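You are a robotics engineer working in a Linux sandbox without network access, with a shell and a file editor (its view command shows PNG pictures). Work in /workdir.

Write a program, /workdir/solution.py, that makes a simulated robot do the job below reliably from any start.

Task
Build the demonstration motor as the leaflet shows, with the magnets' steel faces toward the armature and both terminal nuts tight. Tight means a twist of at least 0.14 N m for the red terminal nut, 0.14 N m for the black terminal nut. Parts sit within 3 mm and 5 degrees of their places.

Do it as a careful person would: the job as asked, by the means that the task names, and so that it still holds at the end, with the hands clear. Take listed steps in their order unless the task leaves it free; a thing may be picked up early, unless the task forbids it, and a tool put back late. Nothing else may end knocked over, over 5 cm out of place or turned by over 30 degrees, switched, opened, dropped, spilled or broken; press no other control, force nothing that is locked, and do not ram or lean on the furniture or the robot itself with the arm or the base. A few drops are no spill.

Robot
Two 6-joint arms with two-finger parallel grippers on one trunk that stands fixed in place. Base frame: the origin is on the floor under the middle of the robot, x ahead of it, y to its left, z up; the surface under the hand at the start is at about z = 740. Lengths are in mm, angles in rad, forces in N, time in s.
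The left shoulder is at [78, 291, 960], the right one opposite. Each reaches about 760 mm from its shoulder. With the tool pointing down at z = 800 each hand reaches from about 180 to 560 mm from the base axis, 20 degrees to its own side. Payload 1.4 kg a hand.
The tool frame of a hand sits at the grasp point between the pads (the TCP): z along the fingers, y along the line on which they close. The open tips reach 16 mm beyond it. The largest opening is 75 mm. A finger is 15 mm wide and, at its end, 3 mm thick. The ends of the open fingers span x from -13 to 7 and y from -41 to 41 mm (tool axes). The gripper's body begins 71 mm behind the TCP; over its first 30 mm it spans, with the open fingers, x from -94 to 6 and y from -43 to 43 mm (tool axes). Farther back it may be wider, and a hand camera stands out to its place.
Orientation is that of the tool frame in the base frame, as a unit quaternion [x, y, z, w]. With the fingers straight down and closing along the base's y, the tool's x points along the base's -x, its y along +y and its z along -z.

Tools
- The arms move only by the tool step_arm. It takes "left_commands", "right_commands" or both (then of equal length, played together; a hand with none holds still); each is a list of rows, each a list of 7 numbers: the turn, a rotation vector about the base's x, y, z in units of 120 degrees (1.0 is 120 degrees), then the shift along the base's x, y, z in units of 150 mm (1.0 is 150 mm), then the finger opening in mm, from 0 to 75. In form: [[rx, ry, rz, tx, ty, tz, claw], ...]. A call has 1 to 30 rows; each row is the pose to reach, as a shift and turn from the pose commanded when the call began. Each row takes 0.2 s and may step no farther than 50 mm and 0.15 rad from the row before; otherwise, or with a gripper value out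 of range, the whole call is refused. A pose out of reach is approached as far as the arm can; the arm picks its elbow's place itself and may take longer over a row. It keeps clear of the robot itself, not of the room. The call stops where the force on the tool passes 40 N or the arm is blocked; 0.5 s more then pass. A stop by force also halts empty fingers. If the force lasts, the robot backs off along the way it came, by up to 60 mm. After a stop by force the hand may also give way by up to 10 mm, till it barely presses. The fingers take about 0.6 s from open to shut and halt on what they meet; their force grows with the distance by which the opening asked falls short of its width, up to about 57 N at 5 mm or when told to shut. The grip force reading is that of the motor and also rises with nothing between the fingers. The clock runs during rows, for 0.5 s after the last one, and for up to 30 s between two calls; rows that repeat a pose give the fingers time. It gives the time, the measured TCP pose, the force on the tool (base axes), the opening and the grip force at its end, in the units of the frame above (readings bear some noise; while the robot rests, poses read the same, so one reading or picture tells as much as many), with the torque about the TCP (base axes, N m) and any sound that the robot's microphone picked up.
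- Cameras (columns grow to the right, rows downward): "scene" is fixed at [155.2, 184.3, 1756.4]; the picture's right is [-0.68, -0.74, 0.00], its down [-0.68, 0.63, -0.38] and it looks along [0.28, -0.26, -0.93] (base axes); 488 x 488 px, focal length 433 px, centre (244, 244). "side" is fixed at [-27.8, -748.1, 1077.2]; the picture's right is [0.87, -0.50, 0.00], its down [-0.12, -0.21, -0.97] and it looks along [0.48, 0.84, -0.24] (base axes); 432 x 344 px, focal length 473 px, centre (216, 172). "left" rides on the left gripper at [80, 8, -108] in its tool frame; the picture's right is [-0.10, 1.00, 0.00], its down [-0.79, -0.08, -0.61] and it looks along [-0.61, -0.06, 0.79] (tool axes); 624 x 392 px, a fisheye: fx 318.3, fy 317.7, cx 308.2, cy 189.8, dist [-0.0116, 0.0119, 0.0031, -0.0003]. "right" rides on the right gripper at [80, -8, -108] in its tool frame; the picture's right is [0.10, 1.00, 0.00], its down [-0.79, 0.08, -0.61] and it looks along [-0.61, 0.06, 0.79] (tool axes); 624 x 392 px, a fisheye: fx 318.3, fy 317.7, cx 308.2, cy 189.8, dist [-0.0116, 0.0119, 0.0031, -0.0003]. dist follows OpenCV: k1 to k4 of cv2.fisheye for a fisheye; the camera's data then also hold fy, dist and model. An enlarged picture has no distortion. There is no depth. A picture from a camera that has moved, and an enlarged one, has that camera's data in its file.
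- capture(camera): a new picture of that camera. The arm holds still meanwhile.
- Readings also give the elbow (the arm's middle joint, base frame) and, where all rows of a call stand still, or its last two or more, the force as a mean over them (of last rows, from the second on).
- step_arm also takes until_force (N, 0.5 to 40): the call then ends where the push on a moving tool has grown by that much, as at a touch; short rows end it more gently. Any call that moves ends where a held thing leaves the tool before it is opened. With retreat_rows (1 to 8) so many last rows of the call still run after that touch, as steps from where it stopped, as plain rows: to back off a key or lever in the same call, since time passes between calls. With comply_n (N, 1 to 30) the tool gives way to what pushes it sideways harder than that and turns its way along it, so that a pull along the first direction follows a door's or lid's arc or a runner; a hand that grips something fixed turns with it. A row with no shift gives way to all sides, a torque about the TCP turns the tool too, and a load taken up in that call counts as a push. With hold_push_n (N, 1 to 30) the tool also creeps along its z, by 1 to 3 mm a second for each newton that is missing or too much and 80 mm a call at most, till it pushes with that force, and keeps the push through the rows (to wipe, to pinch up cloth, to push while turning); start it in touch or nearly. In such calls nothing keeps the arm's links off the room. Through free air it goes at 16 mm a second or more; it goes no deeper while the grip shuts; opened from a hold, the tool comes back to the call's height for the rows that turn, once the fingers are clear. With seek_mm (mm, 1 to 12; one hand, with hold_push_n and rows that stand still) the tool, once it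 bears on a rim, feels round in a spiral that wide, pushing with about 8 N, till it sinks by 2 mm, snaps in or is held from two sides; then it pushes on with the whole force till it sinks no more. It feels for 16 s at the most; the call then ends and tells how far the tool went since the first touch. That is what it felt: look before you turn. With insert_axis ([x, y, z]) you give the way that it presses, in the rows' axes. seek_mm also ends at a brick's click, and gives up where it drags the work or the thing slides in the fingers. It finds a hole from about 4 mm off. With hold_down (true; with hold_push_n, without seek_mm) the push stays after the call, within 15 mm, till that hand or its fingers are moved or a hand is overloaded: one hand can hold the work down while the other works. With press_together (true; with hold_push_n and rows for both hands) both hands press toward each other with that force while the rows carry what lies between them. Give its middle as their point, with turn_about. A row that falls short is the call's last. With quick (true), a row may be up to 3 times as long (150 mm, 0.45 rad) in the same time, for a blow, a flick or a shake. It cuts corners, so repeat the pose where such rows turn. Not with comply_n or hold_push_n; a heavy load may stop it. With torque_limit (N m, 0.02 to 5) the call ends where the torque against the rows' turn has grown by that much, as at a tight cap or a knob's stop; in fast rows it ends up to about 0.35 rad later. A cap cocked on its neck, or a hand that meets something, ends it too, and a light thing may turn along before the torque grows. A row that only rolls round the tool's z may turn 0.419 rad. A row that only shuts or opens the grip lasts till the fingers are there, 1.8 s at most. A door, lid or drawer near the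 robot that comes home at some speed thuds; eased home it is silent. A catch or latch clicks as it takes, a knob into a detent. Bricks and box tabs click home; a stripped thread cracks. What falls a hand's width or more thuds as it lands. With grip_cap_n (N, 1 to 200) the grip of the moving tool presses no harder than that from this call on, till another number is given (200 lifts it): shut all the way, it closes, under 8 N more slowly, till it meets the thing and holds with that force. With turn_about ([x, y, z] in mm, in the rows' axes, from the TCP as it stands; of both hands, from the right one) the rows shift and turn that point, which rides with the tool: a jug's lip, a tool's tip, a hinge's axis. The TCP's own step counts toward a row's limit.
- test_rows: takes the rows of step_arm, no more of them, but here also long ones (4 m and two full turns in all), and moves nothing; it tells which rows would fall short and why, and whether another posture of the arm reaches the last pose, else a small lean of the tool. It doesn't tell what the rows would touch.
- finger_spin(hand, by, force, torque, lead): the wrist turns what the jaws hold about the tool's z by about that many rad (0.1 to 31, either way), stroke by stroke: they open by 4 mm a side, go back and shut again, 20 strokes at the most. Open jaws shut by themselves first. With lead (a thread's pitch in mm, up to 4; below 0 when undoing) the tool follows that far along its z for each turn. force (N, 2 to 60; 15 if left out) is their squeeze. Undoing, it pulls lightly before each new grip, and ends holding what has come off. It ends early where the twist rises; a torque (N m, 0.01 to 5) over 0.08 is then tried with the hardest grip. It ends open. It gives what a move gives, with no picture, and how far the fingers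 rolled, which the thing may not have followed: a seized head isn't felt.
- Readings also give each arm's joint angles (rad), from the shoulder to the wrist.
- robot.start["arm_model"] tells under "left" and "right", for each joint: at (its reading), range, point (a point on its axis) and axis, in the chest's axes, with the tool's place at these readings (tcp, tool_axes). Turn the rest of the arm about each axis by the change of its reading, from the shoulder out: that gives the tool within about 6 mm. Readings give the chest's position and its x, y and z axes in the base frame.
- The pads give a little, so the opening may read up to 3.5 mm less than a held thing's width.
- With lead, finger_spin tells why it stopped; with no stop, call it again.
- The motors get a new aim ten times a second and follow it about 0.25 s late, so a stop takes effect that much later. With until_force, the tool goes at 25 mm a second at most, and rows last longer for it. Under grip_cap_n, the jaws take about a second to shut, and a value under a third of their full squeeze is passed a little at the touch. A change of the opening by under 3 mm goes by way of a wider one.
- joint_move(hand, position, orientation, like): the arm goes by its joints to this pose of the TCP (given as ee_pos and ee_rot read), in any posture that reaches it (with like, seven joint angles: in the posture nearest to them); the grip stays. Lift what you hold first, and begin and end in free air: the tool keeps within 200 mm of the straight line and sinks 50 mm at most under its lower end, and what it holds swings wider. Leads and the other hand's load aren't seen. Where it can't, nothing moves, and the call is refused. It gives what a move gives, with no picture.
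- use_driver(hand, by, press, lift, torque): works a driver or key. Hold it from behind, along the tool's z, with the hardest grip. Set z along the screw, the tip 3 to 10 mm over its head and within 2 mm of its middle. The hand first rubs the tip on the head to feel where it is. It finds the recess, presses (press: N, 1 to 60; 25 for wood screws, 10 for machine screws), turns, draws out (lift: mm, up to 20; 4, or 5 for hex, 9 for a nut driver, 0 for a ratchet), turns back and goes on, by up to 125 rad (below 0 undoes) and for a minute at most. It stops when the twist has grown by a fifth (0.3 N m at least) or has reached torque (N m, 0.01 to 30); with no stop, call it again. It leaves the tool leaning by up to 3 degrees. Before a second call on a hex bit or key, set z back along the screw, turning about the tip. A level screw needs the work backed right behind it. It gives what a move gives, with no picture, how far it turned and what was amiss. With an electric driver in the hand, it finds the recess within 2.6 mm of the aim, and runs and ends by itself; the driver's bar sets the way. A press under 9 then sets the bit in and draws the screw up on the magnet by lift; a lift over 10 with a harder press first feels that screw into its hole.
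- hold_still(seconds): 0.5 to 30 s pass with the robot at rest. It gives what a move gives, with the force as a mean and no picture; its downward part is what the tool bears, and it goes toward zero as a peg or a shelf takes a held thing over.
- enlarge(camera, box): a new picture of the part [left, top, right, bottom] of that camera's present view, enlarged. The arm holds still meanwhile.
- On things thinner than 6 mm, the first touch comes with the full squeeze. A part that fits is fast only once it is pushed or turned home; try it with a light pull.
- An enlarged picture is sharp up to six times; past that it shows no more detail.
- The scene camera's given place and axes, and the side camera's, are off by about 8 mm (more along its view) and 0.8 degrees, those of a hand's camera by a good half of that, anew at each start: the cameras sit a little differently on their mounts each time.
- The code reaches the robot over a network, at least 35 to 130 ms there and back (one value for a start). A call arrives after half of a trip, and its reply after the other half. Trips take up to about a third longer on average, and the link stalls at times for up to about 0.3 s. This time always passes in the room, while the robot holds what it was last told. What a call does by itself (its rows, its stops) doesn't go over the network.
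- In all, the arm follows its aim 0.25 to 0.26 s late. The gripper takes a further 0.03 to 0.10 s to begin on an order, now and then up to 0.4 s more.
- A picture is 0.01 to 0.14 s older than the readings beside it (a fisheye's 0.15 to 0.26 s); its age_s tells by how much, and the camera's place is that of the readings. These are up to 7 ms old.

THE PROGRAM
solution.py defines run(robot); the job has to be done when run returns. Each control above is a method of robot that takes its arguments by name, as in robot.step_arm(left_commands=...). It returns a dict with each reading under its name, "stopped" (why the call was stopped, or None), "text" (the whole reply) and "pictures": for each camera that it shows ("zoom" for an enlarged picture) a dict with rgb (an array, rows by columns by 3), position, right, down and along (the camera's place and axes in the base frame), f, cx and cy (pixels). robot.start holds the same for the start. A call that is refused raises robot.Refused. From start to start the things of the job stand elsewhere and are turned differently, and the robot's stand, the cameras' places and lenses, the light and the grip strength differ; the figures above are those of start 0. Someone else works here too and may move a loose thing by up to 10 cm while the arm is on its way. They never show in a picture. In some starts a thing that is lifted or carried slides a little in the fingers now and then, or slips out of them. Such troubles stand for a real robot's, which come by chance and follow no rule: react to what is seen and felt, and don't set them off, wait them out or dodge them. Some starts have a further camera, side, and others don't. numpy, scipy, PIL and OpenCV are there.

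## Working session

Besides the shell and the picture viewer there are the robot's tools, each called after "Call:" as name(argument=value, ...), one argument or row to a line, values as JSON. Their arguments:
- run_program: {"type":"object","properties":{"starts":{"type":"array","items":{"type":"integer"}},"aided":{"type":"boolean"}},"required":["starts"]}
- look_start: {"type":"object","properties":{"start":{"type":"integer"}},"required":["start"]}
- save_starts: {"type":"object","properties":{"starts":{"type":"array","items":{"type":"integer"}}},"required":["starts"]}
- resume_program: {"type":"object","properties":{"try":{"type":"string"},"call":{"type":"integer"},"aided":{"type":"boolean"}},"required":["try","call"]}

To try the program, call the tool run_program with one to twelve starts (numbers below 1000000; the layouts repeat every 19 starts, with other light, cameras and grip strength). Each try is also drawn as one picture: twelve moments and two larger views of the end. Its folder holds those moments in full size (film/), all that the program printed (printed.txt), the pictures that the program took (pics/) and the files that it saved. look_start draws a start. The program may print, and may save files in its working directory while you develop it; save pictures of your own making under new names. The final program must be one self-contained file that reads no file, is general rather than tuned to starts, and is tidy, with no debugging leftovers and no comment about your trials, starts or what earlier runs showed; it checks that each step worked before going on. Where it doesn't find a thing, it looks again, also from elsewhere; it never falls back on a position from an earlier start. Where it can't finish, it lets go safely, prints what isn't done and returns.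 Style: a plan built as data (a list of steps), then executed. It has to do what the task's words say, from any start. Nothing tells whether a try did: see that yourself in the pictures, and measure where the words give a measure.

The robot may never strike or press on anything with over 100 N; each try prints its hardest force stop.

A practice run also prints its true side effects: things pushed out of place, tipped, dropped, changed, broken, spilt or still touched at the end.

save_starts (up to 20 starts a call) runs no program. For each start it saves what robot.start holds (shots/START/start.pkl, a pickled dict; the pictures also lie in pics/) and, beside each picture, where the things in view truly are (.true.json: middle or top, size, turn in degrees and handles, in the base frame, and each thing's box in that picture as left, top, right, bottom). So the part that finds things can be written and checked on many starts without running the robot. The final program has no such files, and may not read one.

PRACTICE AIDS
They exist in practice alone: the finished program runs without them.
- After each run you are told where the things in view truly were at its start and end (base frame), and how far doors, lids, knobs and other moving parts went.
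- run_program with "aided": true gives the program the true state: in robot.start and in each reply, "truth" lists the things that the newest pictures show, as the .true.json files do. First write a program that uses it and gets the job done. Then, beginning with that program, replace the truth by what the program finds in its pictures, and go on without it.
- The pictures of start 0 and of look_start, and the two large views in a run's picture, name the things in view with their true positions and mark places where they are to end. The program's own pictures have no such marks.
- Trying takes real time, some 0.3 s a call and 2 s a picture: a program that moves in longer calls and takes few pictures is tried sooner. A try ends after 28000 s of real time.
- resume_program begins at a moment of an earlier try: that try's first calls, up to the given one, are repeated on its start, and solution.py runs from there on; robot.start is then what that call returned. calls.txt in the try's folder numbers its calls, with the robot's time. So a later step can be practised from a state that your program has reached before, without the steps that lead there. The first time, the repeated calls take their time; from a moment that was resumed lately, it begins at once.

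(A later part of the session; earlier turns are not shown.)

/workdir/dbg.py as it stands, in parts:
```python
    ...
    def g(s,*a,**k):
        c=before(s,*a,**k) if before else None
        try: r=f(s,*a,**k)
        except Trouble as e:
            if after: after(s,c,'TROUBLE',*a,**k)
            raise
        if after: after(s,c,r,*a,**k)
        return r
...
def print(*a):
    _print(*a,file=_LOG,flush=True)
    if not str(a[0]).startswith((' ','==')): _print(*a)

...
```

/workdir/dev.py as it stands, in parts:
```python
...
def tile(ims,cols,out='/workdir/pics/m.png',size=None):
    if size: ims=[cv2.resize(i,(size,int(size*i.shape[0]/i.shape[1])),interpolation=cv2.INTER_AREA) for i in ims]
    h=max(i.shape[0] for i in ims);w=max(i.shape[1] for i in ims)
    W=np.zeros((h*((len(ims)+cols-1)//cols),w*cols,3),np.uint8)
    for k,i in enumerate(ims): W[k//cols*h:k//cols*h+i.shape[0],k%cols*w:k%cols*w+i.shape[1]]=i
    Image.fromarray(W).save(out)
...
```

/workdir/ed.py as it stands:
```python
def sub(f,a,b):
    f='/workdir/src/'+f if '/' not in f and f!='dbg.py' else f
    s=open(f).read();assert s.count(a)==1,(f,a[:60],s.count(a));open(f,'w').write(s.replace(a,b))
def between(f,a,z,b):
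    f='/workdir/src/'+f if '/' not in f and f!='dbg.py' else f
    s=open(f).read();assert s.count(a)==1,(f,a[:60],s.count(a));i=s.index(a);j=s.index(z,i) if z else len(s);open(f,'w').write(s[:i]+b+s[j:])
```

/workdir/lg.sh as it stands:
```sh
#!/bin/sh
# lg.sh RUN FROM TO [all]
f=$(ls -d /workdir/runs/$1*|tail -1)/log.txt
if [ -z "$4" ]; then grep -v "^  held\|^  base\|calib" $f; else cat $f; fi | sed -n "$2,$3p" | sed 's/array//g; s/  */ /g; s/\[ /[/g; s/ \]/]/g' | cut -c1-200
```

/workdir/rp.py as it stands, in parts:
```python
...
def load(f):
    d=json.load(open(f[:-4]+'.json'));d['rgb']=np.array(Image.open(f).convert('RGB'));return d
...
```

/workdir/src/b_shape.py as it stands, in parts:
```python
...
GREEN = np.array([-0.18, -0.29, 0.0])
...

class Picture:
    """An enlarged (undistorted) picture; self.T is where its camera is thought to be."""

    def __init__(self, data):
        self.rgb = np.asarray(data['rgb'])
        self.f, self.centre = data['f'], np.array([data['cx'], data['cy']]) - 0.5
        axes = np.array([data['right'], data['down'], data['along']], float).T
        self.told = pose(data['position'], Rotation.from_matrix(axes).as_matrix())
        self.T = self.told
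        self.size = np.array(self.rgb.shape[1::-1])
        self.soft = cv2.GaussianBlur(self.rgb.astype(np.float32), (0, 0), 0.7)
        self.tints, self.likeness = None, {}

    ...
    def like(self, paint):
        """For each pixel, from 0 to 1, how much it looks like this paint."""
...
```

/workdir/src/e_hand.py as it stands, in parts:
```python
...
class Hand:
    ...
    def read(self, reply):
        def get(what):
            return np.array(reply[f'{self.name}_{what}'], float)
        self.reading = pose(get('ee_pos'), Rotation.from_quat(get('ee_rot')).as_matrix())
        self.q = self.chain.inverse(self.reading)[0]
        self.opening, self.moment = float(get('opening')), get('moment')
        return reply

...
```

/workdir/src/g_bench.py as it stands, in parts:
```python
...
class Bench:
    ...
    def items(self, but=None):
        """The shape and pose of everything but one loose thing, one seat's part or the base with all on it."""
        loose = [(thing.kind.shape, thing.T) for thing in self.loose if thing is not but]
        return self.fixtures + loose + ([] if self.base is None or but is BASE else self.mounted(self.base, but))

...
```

```bash
cd /workdir; cat src/e_hand.py
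```

```text
# ----------------------------------------------------------------------------
# One arm with its gripper and camera
# ----------------------------------------------------------------------------

class Trouble(Exception):
    """Something did not go as planned, and the step has to look again."""


class OutOfReach(Trouble):
    """The arm cannot go where it was meant to."""


PARKING = ((126, 32, -25), (150, 38, -20), (170, 40, -15), (200, 50, -10), (240, 60, 0))


class Hand:
    def __init__(self, robot, name, estimate):
        self.robot, self.name = robot, name
        self.side = 1 if name == 'left' else -1
        self.chain = Chain(robot.start['arm_model'][name], np.array(robot.start['chest position']))
        self.read(robot.start)
        self.aim, self.claw, self.parked, self.failures = self.reading, 75.0, False, []
        mount = inv(self.reading) @ Picture(robot.start['pictures'][name]).told
        self.arm = TrueArm(estimate, self.chain, mount)

    def read(self, reply):
        def get(what):
            return np.array(reply[f'{self.name}_{what}'], float)
        self.reading = pose(get('ee_pos'), Rotation.from_quat(get('ee_rot')).as_matrix())
        self.q = self.chain.inverse(self.reading)[0]
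        self.opening, self.moment = float(get('opening')), get('moment')
        return reply

    @property
    def tool(self):
        """Where the tool truly is."""
        return self.arm.tool(self.q)

    @property
    def camera(self):
        return self.tool @ self.arm.est.value[self.arm.mount]

    def body(self):
        """The gripper's shapes where they hide things from a camera."""
        tool = self.tool
        return [(PALM, tool, 2.0)] + [(finger, tool @ pose((0, side * self.opening / 2, 0)), 1.3)
                                      for side, finger in FINGERS.items()]

    def outlines(self):
        """Sets of points whose hulls hold the gripper and the links."""
        chain, frames = self.chain, self.chain.frames(self.q)
        joints = [apply(frames[j], chain.points[j]) for j in range(1, 5)]
        ball = 60.0 * np.vstack([np.eye(3), -np.eye(3), unit(np.mgrid[-1:2:2, -1:2:2, -1:2:2].reshape(3, -1).T)])
        links = [np.vstack([a + ball, b + ball]) for a, b in zip(joints, joints[1:])]
        return links + [(apply(self.tool, gripper(0, 75))[:, None] + 0.3 * ball).reshape(-1, 3)]

    def rows(self, path, claws):
        rows, last = [], np.zeros(3)
        for P, claw in zip(path, claws):
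            twist = turn_of(P[:3, :3] @ self.aim[:3, :3].T)
            last = min(twist, twist - 2 * np.pi * unit(twist), key=lambda v: np.linalg.norm(v - last))
            rows.append([float(v) for v in (*last / np.radians(120), *(P[:3, 3] - self.aim[:3, 3]) / 150, min(claw, 75))])
        return {f'{self.name}_commands': rows}

    def play(self, path, claws=None, **options):
        """Sends motor poses as rows, and tells whether they ran to their end without meeting a torque limit.

        self.aim follows the pose that the robot was last told."""
        steps, last = [], self.aim
        for P, claw in zip(path, [self.claw] * len(path) if claws is None else claws):
            step = gap(last, P)
            count = int(max(np.linalg.norm(step[:3]) / 48, np.linalg.norm(step[3:]) / 0.147)) + 1
            steps += [(last @ nudge(step * (k + 1) / count), claw) for k in range(count)]
            last = P
        self.parked = False
        for first in range(0, len(steps), 30):
            reply = self.read(self.robot.step_arm(**self.rows(*zip(*steps[first:first + 30])), **options))
            self.aim, self.claw = steps[first:first + 30][-1]
            if reply['stopped']:
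                self.aim = self.reading
                if 'torque grew' in reply['stopped']:
                    return False
                raise Trouble(reply['stopped'])
        return True

    def motor(self, T):
        return self.chain.forward(self.arm.angles(T))

    def follow(self, path, **options):
        """Goes through these true poses, one to a row."""
        return self.play([self.motor(T) for T in path], **options)

    def paced(self, path, step=38.0):
        """Rows from the present aim along a dense path of motor poses, with gentle ends."""
        path = [self.aim] + list(path)
        steps = np.array([gap(A, B) for A, B in zip(path, path[1:])])
        cost = np.maximum(np.linalg.norm(steps[:, :3], axis=1) / step, np.linalg.norm(steps[:, 3:], axis=1) / 0.125)
        along = np.r_[0, np.cumsum(cost + 1e-9)]
        count = int(np.ceil(along[-1])) + 1
        pace = np.minimum(1.0, 0.5 * np.minimum(np.arange(1, count + 1), np.arange(count, 0, -1)))
        rows = []
        for s in np.cumsum(pace) / pace.sum() * along[-1]:
            k = min(np.searchsorted(along, s) - 1, len(steps) - 1)
            rows.append(path[k] @ nudge(steps[k] * (s - along[k]) / (along[k + 1] - along[k])))
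        return rows

    def slide(self, *path, step=25.0):
        """Goes straight from one true pose to the next."""
        rows = self.paced([self.motor(T) for T in path], step)
        self.play(rows + rows[-1:])

    def descend(self, T, heights, step=4.0):
        """Comes down to T by way of these heights above it, making up at each for how the arm trails."""
        trim = np.zeros(3)
        for height in heights:
            self.slide(pose(trim) @ backed(T, height), step=step)
            trim += np.clip(backed(T, height)[:3, 3] - self.tool[:3, 3], -8, 8)
        return trim

    def bend(self, angles, **options):
        """Goes through these motor angles, one set to a row."""
        return self.play([self.chain.forward(q) for q in angles], **options)

    def lag(self):
        return self.chain.inverse(self.aim)[0] - self.q

    def raised(self, q, height):
        """Motor angles with the tool higher: straight up as far as the arm reaches, then from the shoulder."""
        if height <= 0:
            return q
        steps = np.linspace(0, height, 12)
        poses = np.repeat(self.chain.forward(q)[None], len(steps), 0)
        poses[:, 2, 3] += steps
        angles, room = self.chain.inverse(poses)
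        k = int(np.cumprod(room[1:] > min(0.06, room[0]) - 1e-3).sum())
        q = angles[k] if k else q.copy()
        q[1] -= (height - steps[k]) / abs(self.chain.jacobian(q)[2, 1])
        return q

    def rise(self, height, step=12.0):
        q = self.chain.inverse(self.aim)[0]
        self.play(self.paced([self.chain.forward(self.raised(q, h)) for h in np.linspace(0, height, 6)[1:]], step))

    def route(self, q0, q1, points, relief, margin=14, headroom=18):
        """Motor angles from q0 to q1 that lift these points of the tool over what stands on the table."""
        line = [q0 + s * (q1 - q0) for s in np.linspace(0, 1, 31)]
        lift, path = np.zeros(len(line)), line
        for _ in range(3):
            tools = np.array([self.arm.tool(q) for q in path])
            need = ndimage.maximum_filter1d(lift + headroom - relief.clearance(apply(tools, points), margin), 3)
            need = np.minimum(np.maximum.accumulate(need), np.maximum.accumulate(need[::-1])[::-1])
            if (need < lift + 2).all():
                break
            lift = np.clip(np.maximum(lift, need), 0, 160)
            path = [self.raised(q, h) for q, h in zip(line, lift)]
        up = [self.raised(q0, h) for h in np.linspace(0, lift[0], 6)[1:-1]]
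        down = [self.raised(q1, h) for h in np.linspace(lift[-1], 0, 6)[1:]]
        return up + path + down

    def way_to(self, T, relief, points, then=()):
        """Rows to the true pose T over whatever is in the way, if the arm can follow them and go on to the poses then."""
        path = self.route(self.chain.inverse(self.aim)[0], self.arm.angles(T), points, relief)
        rows = self.paced([self.chain.forward(q) for q in path])
        tested = [rows[int(k)] for k in np.linspace(0, len(rows) - 1, min(len(rows), 30 - len(then)))]
        tested += [self.motor(P) for P in then]
        if 'every row is in reach' not in self.robot.test_rows(**self.rows(tested, [self.claw] * len(tested)))['text']:
            self.failures.append(T)
            raise OutOfReach(f'the {self.name} arm does not reach there')
        return rows

    def travel(self, T, relief, claw=None, load=np.zeros((0, 3)), then=()):
        claw = self.claw if claw is None else claw
        rows = self.way_to(T, relief, np.vstack([gripper(0, min(75, max(claw, self.opening))), load]), then)
        rows += rows[-1:] * 2
        self.play(rows, [self.claw if k < 3 < len(rows) - 4 else claw for k in range(len(rows))])
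        if np.linalg.norm(gap(self.aim, self.reading)[:3]) > 28:
            self.aim = self.reading
            self.failures.append(T)
            raise OutOfReach(f'the {self.name} arm fell short')

    def park(self, relief):
        """Tucks the hand in beside its shoulder, out of the way of the other arm and of the scene camera."""
        for x, y, z in PARKING:
            with suppress(OutOfReach):
                if not self.parked:
                    self.travel(pose(self.chain.foot + [x, self.side * y, z], tool_rot(self.side * 1.55)), relief)
                    self.parked = True

    def shut(self, force=200):
        self.play([self.aim] * 4, [0.0] * 4, grip_cap_n=force)

    def release(self, play):
        """Takes the strain off the arm, and opens the fingers by so much."""
        claw = min(75.0, self.opening + play)
        self.play([self.reading] * 6, [self.claw] * 3 + [claw] * 3)

    def vantage(self, point, distance, relief, yaw=0.0, lean=0.25, roll=0.0):
        """A pose within reach and clear of things, from which the hand's camera faces a point."""
        ahead = unit((point - self.chain.foot) * [1, 1, 0])
        rot = tool_rot(np.arctan2(ahead[1], ahead[0]) + yaw, lean, roll)
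        place = point - rot @ (distance * unit([-0.45, 0, 1]) + self.arm.est.value[self.arm.mount][:3, 3])
        shifts = [(back, up) for back in range(-60, 260, 10) for up in range(-40, 100, 10)]
        poses = np.array([pose(place - back * ahead + up * UP, rot) for back, up in shifts])
        good = (self.arm.room(poses)[1] > 0.08) & (relief.clearance(apply(poses, gripper(0, 75)), 30) > 15)
        return poses[np.where(good, np.linalg.norm(shifts, axis=1), np.inf).argmin()] if good.any() else None

    def look(self, points, border=12):
        """An enlarged picture of these points from the hand's camera."""
        rays = apply(inv(self.camera), points)
        angle = np.arctan2(np.linalg.norm(rays[:, :2], axis=1), rays[:, 2])
        data = self.robot.start['pictures'][self.name]
        uv = unit(rays[:, :2]) * angle[:, None] * data['f'] + [data['cx'], data['cy']]
        picture = enlarged(self.robot, self.name, uv, border, 330)
        picture.T = self.camera
        return picture


def enlarged(robot, camera, uv, border, widest):
    """An enlarged picture of a square around these pixels of the camera."""
    size = np.array(np.shape(robot.start['pictures'][camera]['rgb'])[1::-1])
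    low, high = np.clip(uv.min(0), 0, size), np.clip(uv.max(0), 0, size)
    width = int(np.clip((high - low).max() + 2 * border, size[0] / 6, widest))
    corner = np.clip((low + high - width) / 2, 0, size - width).astype(int)
    box = [int(v) for v in (*corner, *corner + width)]
    return Picture(robot.enlarge(camera=camera, box=box)['pictures']['zoom'])


def mosaic(robot, count=3):
    """The scene camera's whole view, put together from enlarged pieces of equal exposure."""
    rows, columns = np.shape(robot.start['pictures']['scene']['rgb'])[:2]
    du, dv = (columns - 2) // count, (rows - 2) // count
    boxes = [[i * du, j * dv, (i + 1) * du + 2, (j + 1) * dv + 2] for j in range(count) for i in range(count)]
    pieces = [robot.enlarge(camera='scene', box=box)['pictures']['zoom'] for box in boxes]
    corners = np.rint([(pieces[0]['cy'] - p['cy'], pieces[0]['cx'] - p['cx']) for p in pieces]).astype(int)
    whole = np.zeros((*(corners[-1] + np.shape(pieces[-1]['rgb'])[:2]), 3), np.float32)
    for piece, (j, i) in zip(pieces, corners):
        rgb = np.asarray(piece['rgb'], np.float32) + 0.01
        patch = whole[j:j + rgb.shape[0], i:i + rgb.shape[1]]
        shared = patch > 0
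        patch[:] = rgb * (patch[shared].sum() / rgb[shared].sum() if shared.any() else 1.0)
    return Picture(dict(pieces[0], rgb=whole))


class Load:
    """A part in a hand; grip is the tool's pose in the part's frame."""

    def __init__(self, hand, kind, grip):
        self.hand, self.kind, self.grip, self.width = hand, kind, grip, hand.opening
        self.cov = self.at_pads((1.2, 0.7, 0.8), 0.5)

    @property
    def T(self):
        return self.hand.tool @ inv(self.grip)

    def at_pads(self, shift, twist_deg):
        """A covariance of the part's pose that is given in the tool's axes, about the middle of the pads."""
        return carried(spread(shift, twist_deg), pose((0, 0, -10)) @ inv(self.grip))

    def points(self):
        return apply(inv(self.grip), self.kind.shape.p[::5])

    def is_held(self):
        return self.hand.claw == 0 and self.hand.opening > max(3.0, 0.4 * self.width)

    def refit(self, picture, others):
        """Measures how the part sits between the fingers, where it may have slid; tells whether it is seen."""
        if not self.is_held():
            raise Trouble(f'the {self.kind.name} has left the fingers')
        shape, others, tool = self.kind.shape, self.hand.body() + others, self.hand.tool
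        down = tool[:3, :3] @ unit(-tool[2, :3] * [1, 0, 1])

        def fitted(T, cov):
            return fit_edges(picture, shape, T, cov, others)

        fit = fitted(self.T, self.cov)
        slid = max((fitted(pose(way * down) @ self.T, self.at_pads((3.0, 0.7, 3.0), (0.5, 6.0, 0.5)))
                    for way in ((0, -6, 6, 12, 18, 24) if fit.share < 0.72 else (0, 5))), key=lambda fit: fit.share)
        if slid.share > fit.share + 0.14:
            fit = fitted(slid.T, self.at_pads((1.2, 0.7, 1.2), (0.5, 3.0, 0.5)))
        if fit.share > 0.4:
            self.grip, self.cov = inv(fit.T) @ tool, fit.cov + self.at_pads(0.15, 0.15)
        return fit.share > 0.4
```

Call:
save_starts(
  starts=[20,22,25,27,30,33,21,23,24,26,28,29,31,32,34,35,36,37,38,43],
)

```text
shots/20: start.pkl, pics/000_scene.true.json, pics/000_right.true.json, pics/000_left.true.json, pics/000_side.true.json
shots/22: start.pkl, pics/000_scene.true.json, pics/000_right.true.json, pics/000_left.true.json, pics/000_side.true.json
shots/25: start.pkl, pics/000_scene.true.json, pics/000_right.true.json, pics/000_left.true.json, pics/000_side.true.json
shots/27: start.pkl, pics/000_scene.true.json, pics/000_right.true.json, pics/000_left.true.json, pics/000_side.true.json
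shots/30: start.pkl, pics/000_scene.true.json, pics/000_right.true.json, pics/000_left.true.json, pics/000_side.true.json
shots/33: start.pkl, pics/000_scene.true.json, pics/000_right.true.json, pics/000_left.true.json, pics/000_side.true.json
shots/21: start.pkl, pics/000_scene.true.json, pics/000_right.true.json, pics/000_left.true.json, pics/000_side.true.json
shots/23: start.pkl, pics/000_scene.true.json, pics/000_right.true.json, pics/000_left.true.json, pics/000_side.true.json
shots/24: start.pkl, pics/000_scene.true.json, pics/000_right.true.json, pics/000_left.true.json, pics/000_side.true.json
shots/26: start.pkl, pics/000_scene.true.json, pics/000_right.true.json, pics/000_left.true.json, pics/000_side.true.json
shots/28: start.pkl, pics/000_scene.true.json, pics/000_right.true.json, pics/000_left.true.json, pics/000_side.true.json
shots/29: start.pkl, pics/000_scene.true.json, pics/000_right.true.json, pics/000_left.true.json, pics/000_side.true.json
shots/31: start.pkl, pics/000_scene.true.json, pics/000_right.true.json, pics/000_left.true.json, pics/000_side.true.json
shots/32: start.pkl, pics/000_scene.true.json, pics/000_right.true.json, pics/000_left.true.json, pics/000_side.true.json
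shots/34: start.pkl, pics/000_scene.true.json, pics/000_right.true.json, pics/000_left.true.json, pics/000_side.true.json
shots/35: start.pkl, pics/000_scene.true.json, pics/000_right.true.json, pics/000_left.true.json, pics/000_side.true.json
shots/36: start.pkl, pics/000_scene.true.json, pics/000_right.true.json, pics/000_left.true.json, pics/000_side.true.json
shots/37: start.pkl, pics/000_scene.true.json, pics/000_right.true.json, pics/000_left.true.json, pics/000_side.true.json
shots/38: start.pkl, pics/000_scene.true.json, pics/000_right.true.json, pics/000_left.true.json, pics/000_side.true.json
shots/43: start.pkl, pics/000_scene.true.json, pics/000_right.true.json, pics/000_left.true.json, pics/000_side.true.json
```

```bash
cd /workdir; ls shots | tr '\n' ' '; cat > t15.py <<'E'
exec(open('/workdir/dev.py').read())
ims=[]
for f in sorted(glob.glob('shots/*/start.pkl'),key=lambda f:int(f.split('/')[1])):
    s=pickle.load(open(f,'rb'));out=[]
    for c in ('scene','left','right'):
        rgb=np.asarray(s['pictures'][c]['rgb']).astype(np.float32);r,g,b=np.moveaxis(np.log(cv2.GaussianBlur(rgb,(0,0),1.5)+8),-1,0)
        t=np.stack([r-g,b-g],-1).reshape(-1,2)-GREEN[:2]
        H=ndimage.gaussian_filter(np.histogram2d(*t.T,bins=61,range=[[-.305,.305]]*2)[0],2)
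        i,j=np.unravel_index(H.argmax(),H.shape);m=np.array([i-30,j-30])/100;near=np.abs(t-m).max(1)<.05
        out.append(f'{i-30:+3d},{j-30:+3d} {near.mean():.2f} g{np.exp(np.median(g.ravel()[near])):3.0f}')
    print(f.split('/')[1].rjust(3),' | '.join(out))
E
python3 t15.py
```

```text
0 1 10 11 12 13 14 15 16 17 18 2 20 21 22 23 24 25 26 27 28 29 3 30 31 32 33 34 35 36 37 38 4 43 5 6 7 8 9   0  -1, +1 0.30 g128 |  +0, -2 0.57 g117 |  +0, +0 0.51 g110
  1  -5, +6 0.56 g117 |  -4, +6 0.45 g127 |  -6, +8 0.46 g117
  2  -3, +1 0.48 g116 |  +1, +1 0.39 g127 |  +1, +0 0.50 g118
  3  -2, +0 0.55 g125 |  +0, -1 0.46 g130 |  -2, +1 0.49 g116
  4  +2, +1 0.55 g118 |  -2, +3 0.41 g141 |  +1, +0 0.52 g115
  5  +3, -3 0.45 g120 |  +1, -2 0.52 g117 |  +0, -2 0.52 g117
  6  +5, +0 0.45 g124 |  +1, +2 0.42 g157 |  +0, +4 0.51 g122
  7  -1, +1 0.42 g113 |  +2, +0 0.41 g120 |  +1, +2 0.41 g126
  8  +2, +1 0.58 g109 |  -2, +2 0.44 g119 |  -2, +5 0.42 g122
  9  -5, +1 0.51 g143 |  +0, -3 0.41 g159 |  -5, +0 0.56 g143
 10  -4, -2 0.31 g111 |  -6, +1 0.47 g122 |  +1, -1 0.46 g 99
 11  -5, +6 0.43 g115 |  -4, +7 0.46 g123 |  -1, +4 0.52 g106
 12  +2, -2 0.50 g 96 |  -3, +3 0.39 g122 |  +4, -2 0.51 g119
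 13  +1, +0 0.66 g112 |  +5, +0 0.43 g130 |  -2, -1 0.56 g114
 14  -1, -1 0.56 g106 |  +0, -1 0.54 g110 | +30, +7 0.46 g132
 15  -1, +3 0.35 g131 |  -3, +1 0.46 g160 | +25,+14 0.51 g146
 16  +0, +3 0.52 g119 |  -2, +3 0.56 g133 |  -1, +1 0.47 g105
 17  +0, +0 0.61 g112 |  +0, +1 0.45 g126 |  -3, +4 0.42 g109
 18  +0, -1 0.45 g106 |  -7, +1 0.54 g116 |  +0, -1 0.57 g100
 20  -1, +1 0.49 g138 |  +0, +0 0.43 g149 |  -1, +1 0.52 g154
 21  +4, +1 0.57 g120 |  -3, +3 0.43 g110 |  -2, +3 0.50 g114
 22  -3, +1 0.34 g123 |  -2, +1 0.42 g137 |  +4, -1 0.52 g106
 23  -1, -1 0.50 g123 |  -3, +1 0.45 g146 |  +1, +3 0.52 g137
 24  +0, +0 0.48 g122 |  -2, +2 0.50 g113 |  +7, -4 0.42 g128
 25  +2, -4 0.43 g123 |  +1, -4 0.54 g129 |  +1, -3 0.52 g134
 26  +1, +1 0.46 g139 |  -1, +3 0.43 g130 |  +1, +3 0.50 g140
 27  +0, +3 0.51 g118 |  -2, +4 0.42 g117 |  +2, +2 0.55 g117
 28  +1, -1 0.48 g107 |  +1, -2 0.40 g127 |  +0, +0 0.53 g127
 29  +1, -3 0.37 g125 |  +0, -1 0.46 g128 |  -3, +2 0.44 g139
 30  -1, -2 0.38 g106 |  +1, -2 0.47 g133 |  -1, -1 0.52 g115
 31  -3, +2 0.45 g114 |  -4, +2 0.40 g116 |  +2, +2 0.50 g122
 32  +0, +0 0.45 g123 |  +0, -2 0.46 g129 |  +2, -3 0.54 g127
 33  +1, +0 0.56 g120 |  +1, -1 0.56 g118 |  +4,+23 0.42 g141
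 34  +2, -2 0.53 g113 |  +0, -2 0.56 g150 |  -2, -1 0.37 g128
 35  +2, +3 0.52 g109 |  +2, +1 0.43 g137 |  +0, +1 0.39 g131
 36  -1, -1 0.43 g114 |  +1, -5 0.46 g123 |  -2, +1 0.39 g118
 37  -2, +1 0.46 g123 |  -1, -2 0.49 g121 | +30, +8 0.37 g124
 38  +2, +0 0.39 g107 |  -5, +3 0.46 g143 |  +1, -1 0.54 g105
 43  +0, -1 0.55 g106 |  -3, +0 0.39 g110 |  +0, +0 0.51 g109
```

```bash
cd /workdir; cat > t16.py <<'E'
exec(open('/workdir/dev.py').read())
ims=[np.asarray(pickle.load(open(f'shots/{n}/start.pkl','rb'))['pictures'][c]['rgb']) for n,c in((14,'right'),(15,'right'),(37,'right'),(33,'right'),(33,'left'),(20,'right'))]
tile(ims,3,size=400)
rgb=np.asarray(Image.open('runs/029_start33/v005.jpg')).astype(float)
for name,(y,x) in dict(table=(.1,.2),table2=(.3,.9),wood=(.3,.5),paper=(.9,.4)).items():
    p=np.log(rgb[int(y*len(rgb)):,int(x*len(rgb)):][:15,:15].mean((0,1))+8);print(name,np.array([p[0]-p[1],p[2]-p[1]])-GREEN[:2])
E
python3 t16.py
```

```text
table [-0.24  0.13]
table2 [-0.24  0.14]
wood [ 0.32 -0.1 ]
paper [0.03 0.27]
```

View /workdir/pics/m.png

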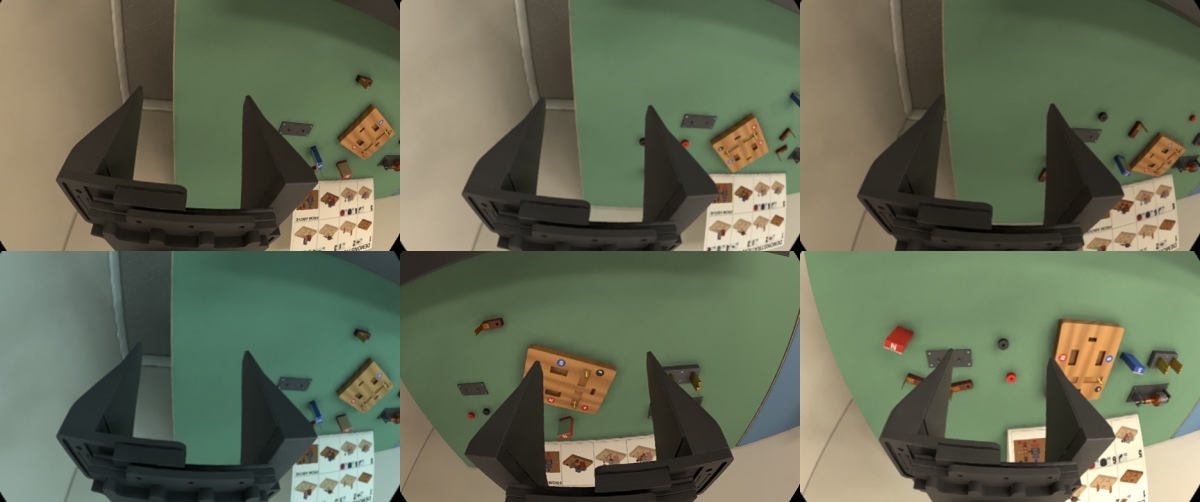

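Call:
save_starts(
  starts=[1000,1001,1002,1003,1004,1005,1006,1007,1008,1009,1010,1011,1012,1013,1014,1015,1016,1017,1018,1019],
)

```text
shots/1000: start.pkl, pics/000_scene.true.json, pics/000_right.true.json, pics/000_left.true.json, pics/000_side.true.json
shots/1001: start.pkl, pics/000_scene.true.json, pics/000_right.true.json, pics/000_left.true.json, pics/000_side.true.json
shots/1002: start.pkl, pics/000_scene.true.json, pics/000_right.true.json, pics/000_left.true.json, pics/000_side.true.json
shots/1003: start.pkl, pics/000_scene.true.json, pics/000_right.true.json, pics/000_left.true.json, pics/000_side.true.json
shots/1004: start.pkl, pics/000_scene.true.json, pics/000_right.true.json, pics/000_left.true.json, pics/000_side.true.json
shots/1005: start.pkl, pics/000_scene.true.json, pics/000_right.true.json, pics/000_left.true.json, pics/000_side.true.json
shots/1006: start.pkl, pics/000_scene.true.json, pics/000_right.true.json, pics/000_left.true.json, pics/000_side.true.json
shots/1007: start.pkl, pics/000_scene.true.json, pics/000_right.true.json, pics/000_left.true.json, pics/000_side.true.json
shots/1008: start.pkl, pics/000_scene.true.json, pics/000_right.true.json, pics/000_left.true.json, pics/000_side.true.json
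shots/1009: start.pkl, pics/000_scene.true.json, pics/000_right.true.json, pics/000_left.true.json, pics/000_side.true.json
shots/1010: start.pkl, pics/000_scene.true.json, pics/000_right.true.json, pics/000_left.true.json, pics/000_side.true.json
shots/1011: start.pkl, pics/000_scene.true.json, pics/000_right.true.json, pics/000_left.true.json, pics/000_side.true.json
shots/1012: start.pkl, pics/000_scene.true.json, pics/000_right.true.json, pics/000_left.true.json, pics/000_side.true.json
shots/1013: start.pkl, pics/000_scene.true.json, pics/000_right.true.json, pics/000_left.true.json, pics/000_side.true.json
shots/1014: start.pkl, pics/000_scene.true.json, pics/000_right.true.json, pics/000_left.true.json, pics/000_side.true.json
shots/1015: start.pkl, pics/000_scene.true.json, pics/000_right.true.json, pics/000_left.true.json, pics/000_side.true.json
shots/1016: start.pkl, pics/000_scene.true.json, pics/000_right.true.json, pics/000_left.true.json, pics/000_side.true.json
shots/1017: start.pkl, pics/000_scene.true.json, pics/000_right.true.json, pics/000_left.true.json, pics/000_side.true.json
shots/1018: start.pkl, pics/000_scene.true.json, pics/000_right.true.json, pics/000_left.true.json, pics/000_side.true.json
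shots/1019: start.pkl, pics/000_scene.true.json, pics/000_right.true.json, pics/000_left.true.json, pics/000_side.true.json
```

Call:
save_starts(
  starts=[1020,1021,1022,1023,1024,1025,1026,1027,1028,1029,1030,1031,1032,1033,1034,1035,1036,1037,1038,1039],
)

```text
shots/1020: start.pkl, pics/000_scene.true.json, pics/000_right.true.json, pics/000_left.true.json, pics/000_side.true.json
shots/1021: start.pkl, pics/000_scene.true.json, pics/000_right.true.json, pics/000_left.true.json, pics/000_side.true.json
shots/1022: start.pkl, pics/000_scene.true.json, pics/000_right.true.json, pics/000_left.true.json, pics/000_side.true.json
shots/1023: start.pkl, pics/000_scene.true.json, pics/000_right.true.json, pics/000_left.true.json, pics/000_side.true.json
shots/1024: start.pkl, pics/000_scene.true.json, pics/000_right.true.json, pics/000_left.true.json, pics/000_side.true.json
shots/1025: start.pkl, pics/000_scene.true.json, pics/000_right.true.json, pics/000_left.true.json, pics/000_side.true.json
shots/1026: start.pkl, pics/000_scene.true.json, pics/000_right.true.json, pics/000_left.true.json, pics/000_side.true.json
shots/1027: start.pkl, pics/000_scene.true.json, pics/000_right.true.json, pics/000_left.true.json, pics/000_side.true.json
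shots/1028: start.pkl, pics/000_scene.true.json, pics/000_right.true.json, pics/000_left.true.json, pics/000_side.true.json
shots/1029: start.pkl, pics/000_scene.true.json, pics/000_right.true.json, pics/000_left.true.json, pics/000_side.true.json
shots/1030: start.pkl, pics/000_scene.true.json, pics/000_right.true.json, pics/000_left.true.json, pics/000_side.true.json
shots/1031: start.pkl, pics/000_scene.true.json, pics/000_right.true.json, pics/000_left.true.json, pics/000_side.true.json
shots/1032: start.pkl, pics/000_scene.true.json, pics/000_right.true.json, pics/000_left.true.json, pics/000_side.true.json
shots/1033: start.pkl, pics/000_scene.true.json, pics/000_right.true.json, pics/000_left.true.json, pics/000_side.true.json
shots/1034: start.pkl, pics/000_scene.true.json, pics/000_right.true.json, pics/000_left.true.json, pics/000_side.true.json
shots/1035: start.pkl, pics/000_scene.true.json, pics/000_right.true.json, pics/000_left.true.json, pics/000_side.true.json
shots/1036: start.pkl, pics/000_scene.true.json, pics/000_right.true.json, pics/000_left.true.json, pics/000_side.true.json
shots/1037: start.pkl, pics/000_scene.true.json, pics/000_right.true.json, pics/000_left.true.json, pics/000_side.true.json
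shots/1038: start.pkl, pics/000_scene.true.json, pics/000_right.true.json, pics/000_left.true.json, pics/000_side.true.json
shots/1039: start.pkl, pics/000_scene.true.json, pics/000_right.true.json, pics/000_left.true.json, pics/000_side.true.json
```

```bash
cd /workdir; python3 - <<'E'
from ed import *
sub('src/b_shape.py','''class Picture:
    """An enlarged (undistorted) picture; self.T is where its camera is thought to be."""

    def __init__(self, data):
        self.rgb = np.asarray(data['rgb'])''','''def white_balance(rgb):
    """The gains that take out a camera's colour cast, from a wide view in which the table is the greenest thing."""
    colours = cv2.blur(np.asarray(rgb, np.float32), (5, 5))[::4, ::4].reshape(-1, 3) + 8
    tints = np.log(colours / colours[:, 1:2])
    table = np.median(tints[tints.sum(1) <= np.percentile(tints.sum(1), 30)], 0)
    return np.exp(np.float32([GREEN[0], 0, GREEN[1]]) - table)


class Picture:
    """An enlarged (undistorted) picture; self.T is where its camera is thought to be."""

    def __init__(self, data, gains=1.0):
        self.rgb = np.asarray(data['rgb'], np.float32) * gains''')
sub('src/b_shape.py',"cv2.GaussianBlur(self.rgb.astype(np.float32), (0, 0), 0.7)","cv2.GaussianBlur(self.rgb, (0, 0), 0.7)")
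sub('src/e_hand.py',"""    size = np.array(np.shape(robot.start['pictures'][camera]['rgb'])[1::-1])
""","""    first = robot.start['pictures'][camera]['rgb']
    size = np.array(np.shape(first)[1::-1])
""")
sub('src/e_hand.py',"box=box)['pictures']['zoom'])\n","box=box)['pictures']['zoom'], white_balance(first))\n")
sub('src/e_hand.py',"""    rows, columns = np.shape(robot.start['pictures']['scene']['rgb'])[:2]
""","""    first = robot.start['pictures']['scene']['rgb']
    rows, columns = np.shape(first)[:2]
""")
sub('src/e_hand.py',"Picture(dict(pieces[0], rgb=whole))","Picture(dict(pieces[0], rgb=whole), white_balance(first))")
E
cat > t15.py <<'E'
exec(open('/workdir/dev.py').read())
R=[];N=[]
for f in sorted(glob.glob('shots/*/start.pkl'),key=lambda f:int(f.split('/')[1])):
    s=pickle.load(open(f,'rb'))
    for c in ('scene','left','right'):
        rgb=np.asarray(s['pictures'][c]['rgb']).astype(np.float32);w=np.log(white_balance(rgb))
        p=Picture(s['pictures'][c],white_balance(rgb));t=p.like('table')>.8;t=ndimage.minimum_filter(t,7);g=rgb[...,1]
        grain=(g-cv2.blur(g,(5,5)))[t].std();lev=np.median(g[t])
        d=np.hypot(*np.gradient(g));d2=np.hypot(*np.gradient(cv2.GaussianBlur(g,(0,0),2)));e=d2>np.percentile(d2,99)
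        R.append([w[0],w[2],lev,grain,np.percentile(d[e]/d2[e],90),t.mean(),(rgb.max(2)>=254).mean()]);N.append(f.split('/')[1]+c[0])
R=np.array(R)
for k,n in enumerate('red blue level grain sharp table clip'.split()):
    o=np.argsort(R[:,k]);print(n,f'median {np.median(R[:,k]):.2f}','low',[f'{N[i]} {R[i,k]:.2f}' for i in o[:5]],'high',[f'{N[i]} {R[i,k]:.2f}' for i in o[-5:]])
E
python3 t15.py
```

```text
red median 0.01 low ['1036s -0.12', '1013s -0.08', '24r -0.07', '1005s -0.06', '1038r -0.05'] high ['1r 0.06', '18l 0.07', '1008s 0.12', '1009s 0.14', '33r 0.25']
blue median 0.00 low ['33r -0.12', '1008s -0.09', '1009s -0.08', '1r -0.08', '11l -0.07'] high ['1013s 0.05', '1005s 0.05', '1036s 0.06', '1037s 0.06', '1011r 0.17']
level median 113.00 low ['1002s 80.00', '1026s 85.00', '12s 88.00', '1021r 90.00', '18r 92.00'] high ['1030l 150.00', '9l 151.00', '15l 152.00', '1039l 157.00', '1030r 166.00']
grain median 0.78 low ['1020l 0.72', '21l 0.72', '1033l 0.73', '22r 0.73', '43l 0.73'] high ['1008s 0.96', '1030r 0.98', '1024s 0.99', '1019s 1.02', '3s 1.06']
sharp median 3.04 low ['1020l 2.02', '1033r 2.04', '1r 2.05', '1033l 2.07', '12r 2.07'] high ['16s 5.19', '1009s 5.19', '27s 5.23', '1012s 5.38', '1005s 5.39']
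table median 0.44 low ['0s 0.26', '1036s 0.26', '10s 0.28', '1021s 0.28', '1038s 0.30'] high ['1039l 0.55', '1010r 0.57', '17s 0.58', '1028s 0.60', '13s 0.62']
clip median 0.00 low ['0l 0.00', '0r 0.00', '1r 0.00', '1l 0.00', '4r 0.00'] high ['1024s 0.04', '0s 0.05', '1019s 0.07', '1030r 0.07', '1039s 0.08']
```

```bash
cd /workdir; cat > t16.py <<'E'
exec(open('/workdir/dev.py').read())
ims=[]
for n,c in((33,'right'),(1011,'right'),(1030,'right'),(1020,'left'),(1009,'scene'),(1036,'scene'),(1039,'scene'),(1002,'scene')):
    r=np.asarray(pickle.load(open(f'shots/{n}/start.pkl','rb'))['pictures'][c]['rgb']);ims.append((r*white_balance(r)).clip(0,255).astype(np.uint8))
tile(ims,4,size=300)
E
python3 t16.py
```

```text
(no output)
```

View /workdir/pics/m.png

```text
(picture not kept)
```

```bash
cd /workdir; ./lg.sh 029_start27 1 75 | cut -c1-190
```

```text
 survey v0 c13 base (([420.8, -36.5]), 82) ['arme 597,223', 'post 476,238', 'post 477,177', 'redt 593,-98', 'blut 572,11', 'brur 358,-431', 'brur 548,71', 'redt 715,-260', 'blat 560,-293'] w
 survey v9 c50 base (([412.6, -40.]), 82) ['arme 589,219', 'post 468,234', 'post 468,174', 'redt 584,-102', 'blut 564,7', 'brur 349,-435', 'brur 539,68', 'redt 706,-263', 'blat 551,-296'] wa
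== set the base within reach c50 t66 cpu21
 drag right 47.2 [340. -30.] 42
== stand a post in the slot by the studs c61 t98 cpu28
 part v12 w0.74 s0.76 n131 (([468.9, 172.7, 744.1]), ([-1.1, -0.6, 0.1, 0.1, -0.2, 0.9]))
 took post left z[-0. 0. -1.] w7.9 op7.6 cost0.0 final True slack[0.2 -0.4 1.6 0.1 0.6 -0.1] t120
 TESTDROP post row 7/8 at [388.7 -1.5 830.4] c 74
stand a post in the slot by the studs: let go for practice
 survey v14 c88 base (([342.6, -41.2]), 42) ['arme 589,219', 'post 468,234', 'redt 584,-102', 'blut 564,7', 'brur 349,-435', 'brur 539,68', 'redt 706,-263', 'blat 551,-296', 'post 398,16 lyi
 truth [([470.0, 230.0, 771.0], -90.0, 0), ([380.0, -6.0, 766.0], 168.0, 90)]
 part v15 w0.77 s0.79 n125 (([468.6, 233.3, 744.2]), ([-0.4, -0.3, 0.3, 0.1, -0.5, -0.4]))
 took post left z[-0. 0. -1.] w7.9 op7.4 cost0.0 final True slack[0.4 -0.3 0.3 0.3 0.4 -0.] t151
 down err [2.3 -2.1 3.9]
 ins lean[0. 0.] at[-1.2 -3.4] rot[-0.5 0. -0.1] sunk-7.6
 ins lean[0. 0.] at[-2.3 -3.2] rot[0.1 0.1 -0.2] sunk-7.2
 OFFER post [0. 0.] False
 down err [-0.1 2.1 3.5]
 ins lean[7. 5.] at[-1.5 -0.3] rot[-0.7 0.9 -0.5] sunk-7.8
 ins lean[7. 5.] at[-2. -1.1] rot[0.1 0.5 -0.5] sunk-7.5
 OFFER post [7. 5.] False
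 down err [-1.4 -1. 3.9]
 ins lean[-7. 5.] at[1.8 -2.6] rot[-1. -1.1 0.3] sunk-7.2
 ins lean[-7. 5.] at[1.4 -3.5] rot[-0.6 -0.8 0.1] sunk-7.5
 OFFER post [-7. 5.] False
 down err [0.4 -0.5 4.3]
 ins lean[0. 0.] at[-0.4 -1.1] rot[-0.1 -0. -0.] sunk-7.9
 ins lean[0. 0.] at[-0.4 -1.6] rot[0.2 0.1 -0.2] sunk-7.7
 OFFER post [0. 0.] False
 down err [-0.6 2. 3.8]
 ins lean[7. 5.] at[-1.8 -1.3] rot[-1.2 0.9 -0.2] sunk-7.3
 ins lean[7. 5.] at[-2.2 -2.4] rot[-0.3 0.6 -0.1] sunk-7.6
 OFFER post [7. 5.] False
 down err [-1.1 -0.7 3.8]
 ins lean[-7. 5.] at[1.9 -3.2] rot[-0.9 -1.4 0.1] sunk-7.3
 ins lean[-7. 5.] at[1.7 -3.8] rot[-0.3 -0.8 0.] sunk-7.6
 OFFER post [-7. 5.] False
 down err [0.5 -0.9 4.]
 ins lean[0. 0.] at[1.1 -1.4] rot[-0.4 -0.1 -0.1] sunk-8.0
 ins lean[0. 0.] at[-0.2 -2.1] rot[0.1 0.1 -0.3] sunk-7.6
 OFFER post [0. 0.] False
 down err [0.3 1.1 3.9]
 ins lean[7. 5.] at[-2.4 -2.9] rot[-1.1 1.7 0.] sunk-7.5
 ins lean[7. 5.] at[-2.4 -3.6] rot[-0.3 1.1 0.1] sunk-7.6
 OFFER post [7. 5.] False
 down err [-2.2 0.3 3.9]
 ins lean[-7. 5.] at[2. -1.2] rot[-0.5 -1.5 -0.1] sunk-7.2
 ins lean[-7. 5.] at[1.6 -1.7] rot[-0.1 -0.7 -0.1] sunk-7.2
 OFFER post [-7. 5.] False
 down err [0.5 -0.1 3.5]
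 ins lean[0. 0.] at[0.1 -1.4] rot[-0.5 -0.3 -0.1] sunk-7.9
 ins lean[0. 0.] at[-0.4 -1.4] rot[0.1 -0.2 -0.1] sunk-7.1
 OFFER post [0. 0.] False
 down err [0.5 1. 4.1]
 ins lean[7. 5.] at[-1.2 -3.1] rot[-1.3 0.9 -0.4] sunk-7.9
 ins lean[7. 5.] at[-1.8 -3.9] rot[-0.7 0.6 -0.3] sunk-7.9
 OFFER post [7. 5.] False
 down err [-2.6 -0.3 3.3]
 ins lean[-7. 5.] at[2.5 -1.5] rot[-0.8 -1.6 0.4] sunk-7.8
 ins lean[-7. 5.] at[1.8 -2.6] rot[-0.1 -1.2 0.4] sunk-7.7
 OFFER post [-7. 5.] False
stand a post in the slot by the studs: the post does not go into its seat
 put_down
 survey v45 c196 base (([342.4, -40.8]), 42) ['arme 589,219', 'redt 584,-102', 'blut 564,7', 'brur 349,-435', 'brur 539,68', 'redt 706,-263', 'blat 551,-296', 'post 398,16 lying', 'post 295,
 truth [([296.0, 102.0, 767.0], -20.0, 0), ([380.0, -7.0, 766.0], 157.0, 90)]
 part v46 w0.64 s0.79 n134 (([294. , 106.1, 740.6]), ([0.9, -0.9, 0.6, -0.1, -0.3, -0.3]))
 took post right z[0.1 0.2 -1.] w7.9 op7.4 cost0.2 final True slack[-0.2 -0.2 2.1 -0.5 -0.3 0.1] t384
 ins lean[0. 0.] at[0.1 -0.7] rot[-0.4 -0. -0.] sunk-7.8
 ins lean[0. 0.] at[0. -2.3] rot[0. -0.3 -0.6] sunk-7.5
 OFFER post [0. 0.] False
 down err [0.9 1.8 3.8]
 ins lean[7. 5.] at[0.6 -3.] rot[-1.7 -0.8 -0.3] sunk-7.8
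 ins lean[7. 5.] at[0.5 -3.7] rot[-1. -1.1 -0.2] sunk-7.1
 OFFER post [7. 5.] False
 down err [-1.2 -0.7 3.7]
```

```bash
cd /workdir; ./lg.sh 029_start22 1 400 | sed -n '/== stand the red/,/== put a brush holder on the minus/p;/== screw the black/,/== screw the red/p' | sed "s/np.float64//g; s/'[a-z]\{4\} [-0-9,]*',\? \?//g" | cut -c1-170
```

```text
== stand the red magnet at N c238 t392 cpu51
 part v58 w0.72 s0.86 n283 (([517.3, -517. , 740.3]), ([-0.7, -3.6, 0.4, -0.1, -0.4, -0.5]))
 took red magnet right z[0. -0. -1.] w35.6 op35.8 cost2.2 final True slack[-0.5 0.1 1.7 0.1 0.2 -0.] t406
 TESTDROP red magnet row 6/14 at [522.7 -300.3 865.9] c 249
stand the red magnet at N: let go for practice
 survey v60 c264 base (([367.6, -91.9]), 48) ['redt 468,-500 lying', ] wanted []
 truth [([481.0, -289.0, 748.0], 65.0, 90)]
 seat v62 w0.15 s0.35 n218 None
 seat v64 w0.13 s0.27 n254 None
 seat v66 w0.11 s0.28 n419 None
 seat v68 w0.17 s0.33 n166 None
stand the red magnet at N: the red magnet is not in its seat
 survey v69 c290 base (([367.6, -91.9]), 48) ['redt 468,-500 lying', ] wanted []
 truth [([481.0, -289.0, 748.0], 65.0, 90)]
 seat v71 w0.14 s0.30 n230 None
 seat v73 w0.14 s0.28 n253 None
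 seat v75 w0.11 s0.30 n419 None
 seat v77 w0.13 s0.24 n284 None
stand the red magnet at N: the red magnet is not in its seat
 survey v78 c316 base (([367.6, -91.9]), 48) ['redt 468,-500 lying', ] wanted []
 truth [([481.0, -289.0, 748.0], 65.0, 90)]
 seat v80 w0.15 s0.30 n218 None
 seat v82 w0.14 s0.27 n254 None
 seat v84 w0.11 s0.29 n419 None
 seat v86 w0.15 s0.27 n166 None
stand the red magnet at N: the red magnet is not in its seat
FAILED stand the red magnet at N
== let go c329 t500 cpu66
== put a brush holder on the minus stud c333 t508 cpu66
== screw the black nut tight on the minus stud c490 t750 cpu89
 part v118 w0.86 s0.91 n96 (([637.8, -201.2, 739.6]), ([-0.5, -4.4, -0.1, 0.1, 0. , -0.1]))
 took black nut right z[0.5 -0.2 -0.8] w19.6 op18.9 cost2.0 final True slack[-0.3 0.1 -0.2 -0.1 -0.6 0.1] t763
 ins lean[12. 0.] at[1.1 -0.8] rot[-1.1 -0.4 0.1] sunk-0.3
 ins lean[12. 0.] at[2.4 -1.8] rot[-1. -0.8 0.6] sunk-0.4
 OFFER black nut [12. 0.] False
 down err [-0.6 -1.8 2.7]
 ins lean[-12. 0.] at[8.2 -0.6] rot[-0.8 -1.6 0.3] sunk2.8
 ins lean[-12. 0.] at[7.5 -0.5] rot[-0.8 -1.5 -0.1] sunk3.4
 OFFER black nut [-12. 0.] True
 seat v127 w0.06 s0.15 n94 None
 seat v129 w0.16 s0.28 n88 None
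 seat v131 w0.06 s0.16 n83 None
 seat v133 w0.05 s0.12 n83 None
 seat v135 w0.13 s0.39 n68 None
screw the black nut tight on the minus stud: the black nut is not in its seat
 survey v136 c543 base (([367.4, -91.6]), 48) ['redt 468,-500 lying', 'redt 498,-303 lying', ] wanted []
 truth [([397.0, -6.0, 769.0], 54.0, 180)]
 part v137 w0.67 s0.78 n120 (([386.8, -6.5, 775.2]), ([-0.4, -1.1, 13.2, 180. , -0. , -0.]))
 part v138 w0.73 s0.83 n133 (([388.9, -3.3, 775.9]), ([1.3, -3.6, -0.6, 0.1, -0.2, 0.2]))
 push_free black nut
screw the black nut tight on the minus stud: the black nut had to be pushed free
 survey v139 c575 base (([367.4, -91.6]), 48) ['redt 468,-500 lying', 'redt 497,-305 lying', 'blat 363,-1 lying'] wanted []
 truth [([372.0, -1.0, 769.0], 69.0, 180)]
 part v140 w0.77 s0.82 n133 (([364.1, 2.2, 776.1]), ([1.4, -2.9, -0.1, 0. , -0. , 0.]))
 push_free black nut
screw the black nut tight on the minus stud: the black nut had to be pushed free
 survey v141 c599 base (([367.5, -91.6]), 48) ['redt 468,-500 lying', 'redt 497,-305 lying', ] wanted []
 truth [([383.0, -2.0, 769.0], 64.0, 180)]
 part v142 w0.62 s0.69 n134 (([373.2, -2.6, 775.6]), ([0.4, 1.5, 13.6, -180. , 0.1, 0.]))
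 part v143 w0.78 s0.83 n133 (([374.9, 1.2, 775.8]), ([-2. , 3.6, -0.2, 0.1, -0. , -0.2]))
 push_free black nut
screw the black nut tight on the minus stud: the black nut had to be pushed free
FAILED screw the black nut tight on the minus stud
== let go c621 t964 cpu116
== screw the red nut tight on the plus stud c626 t976 cpu116
```

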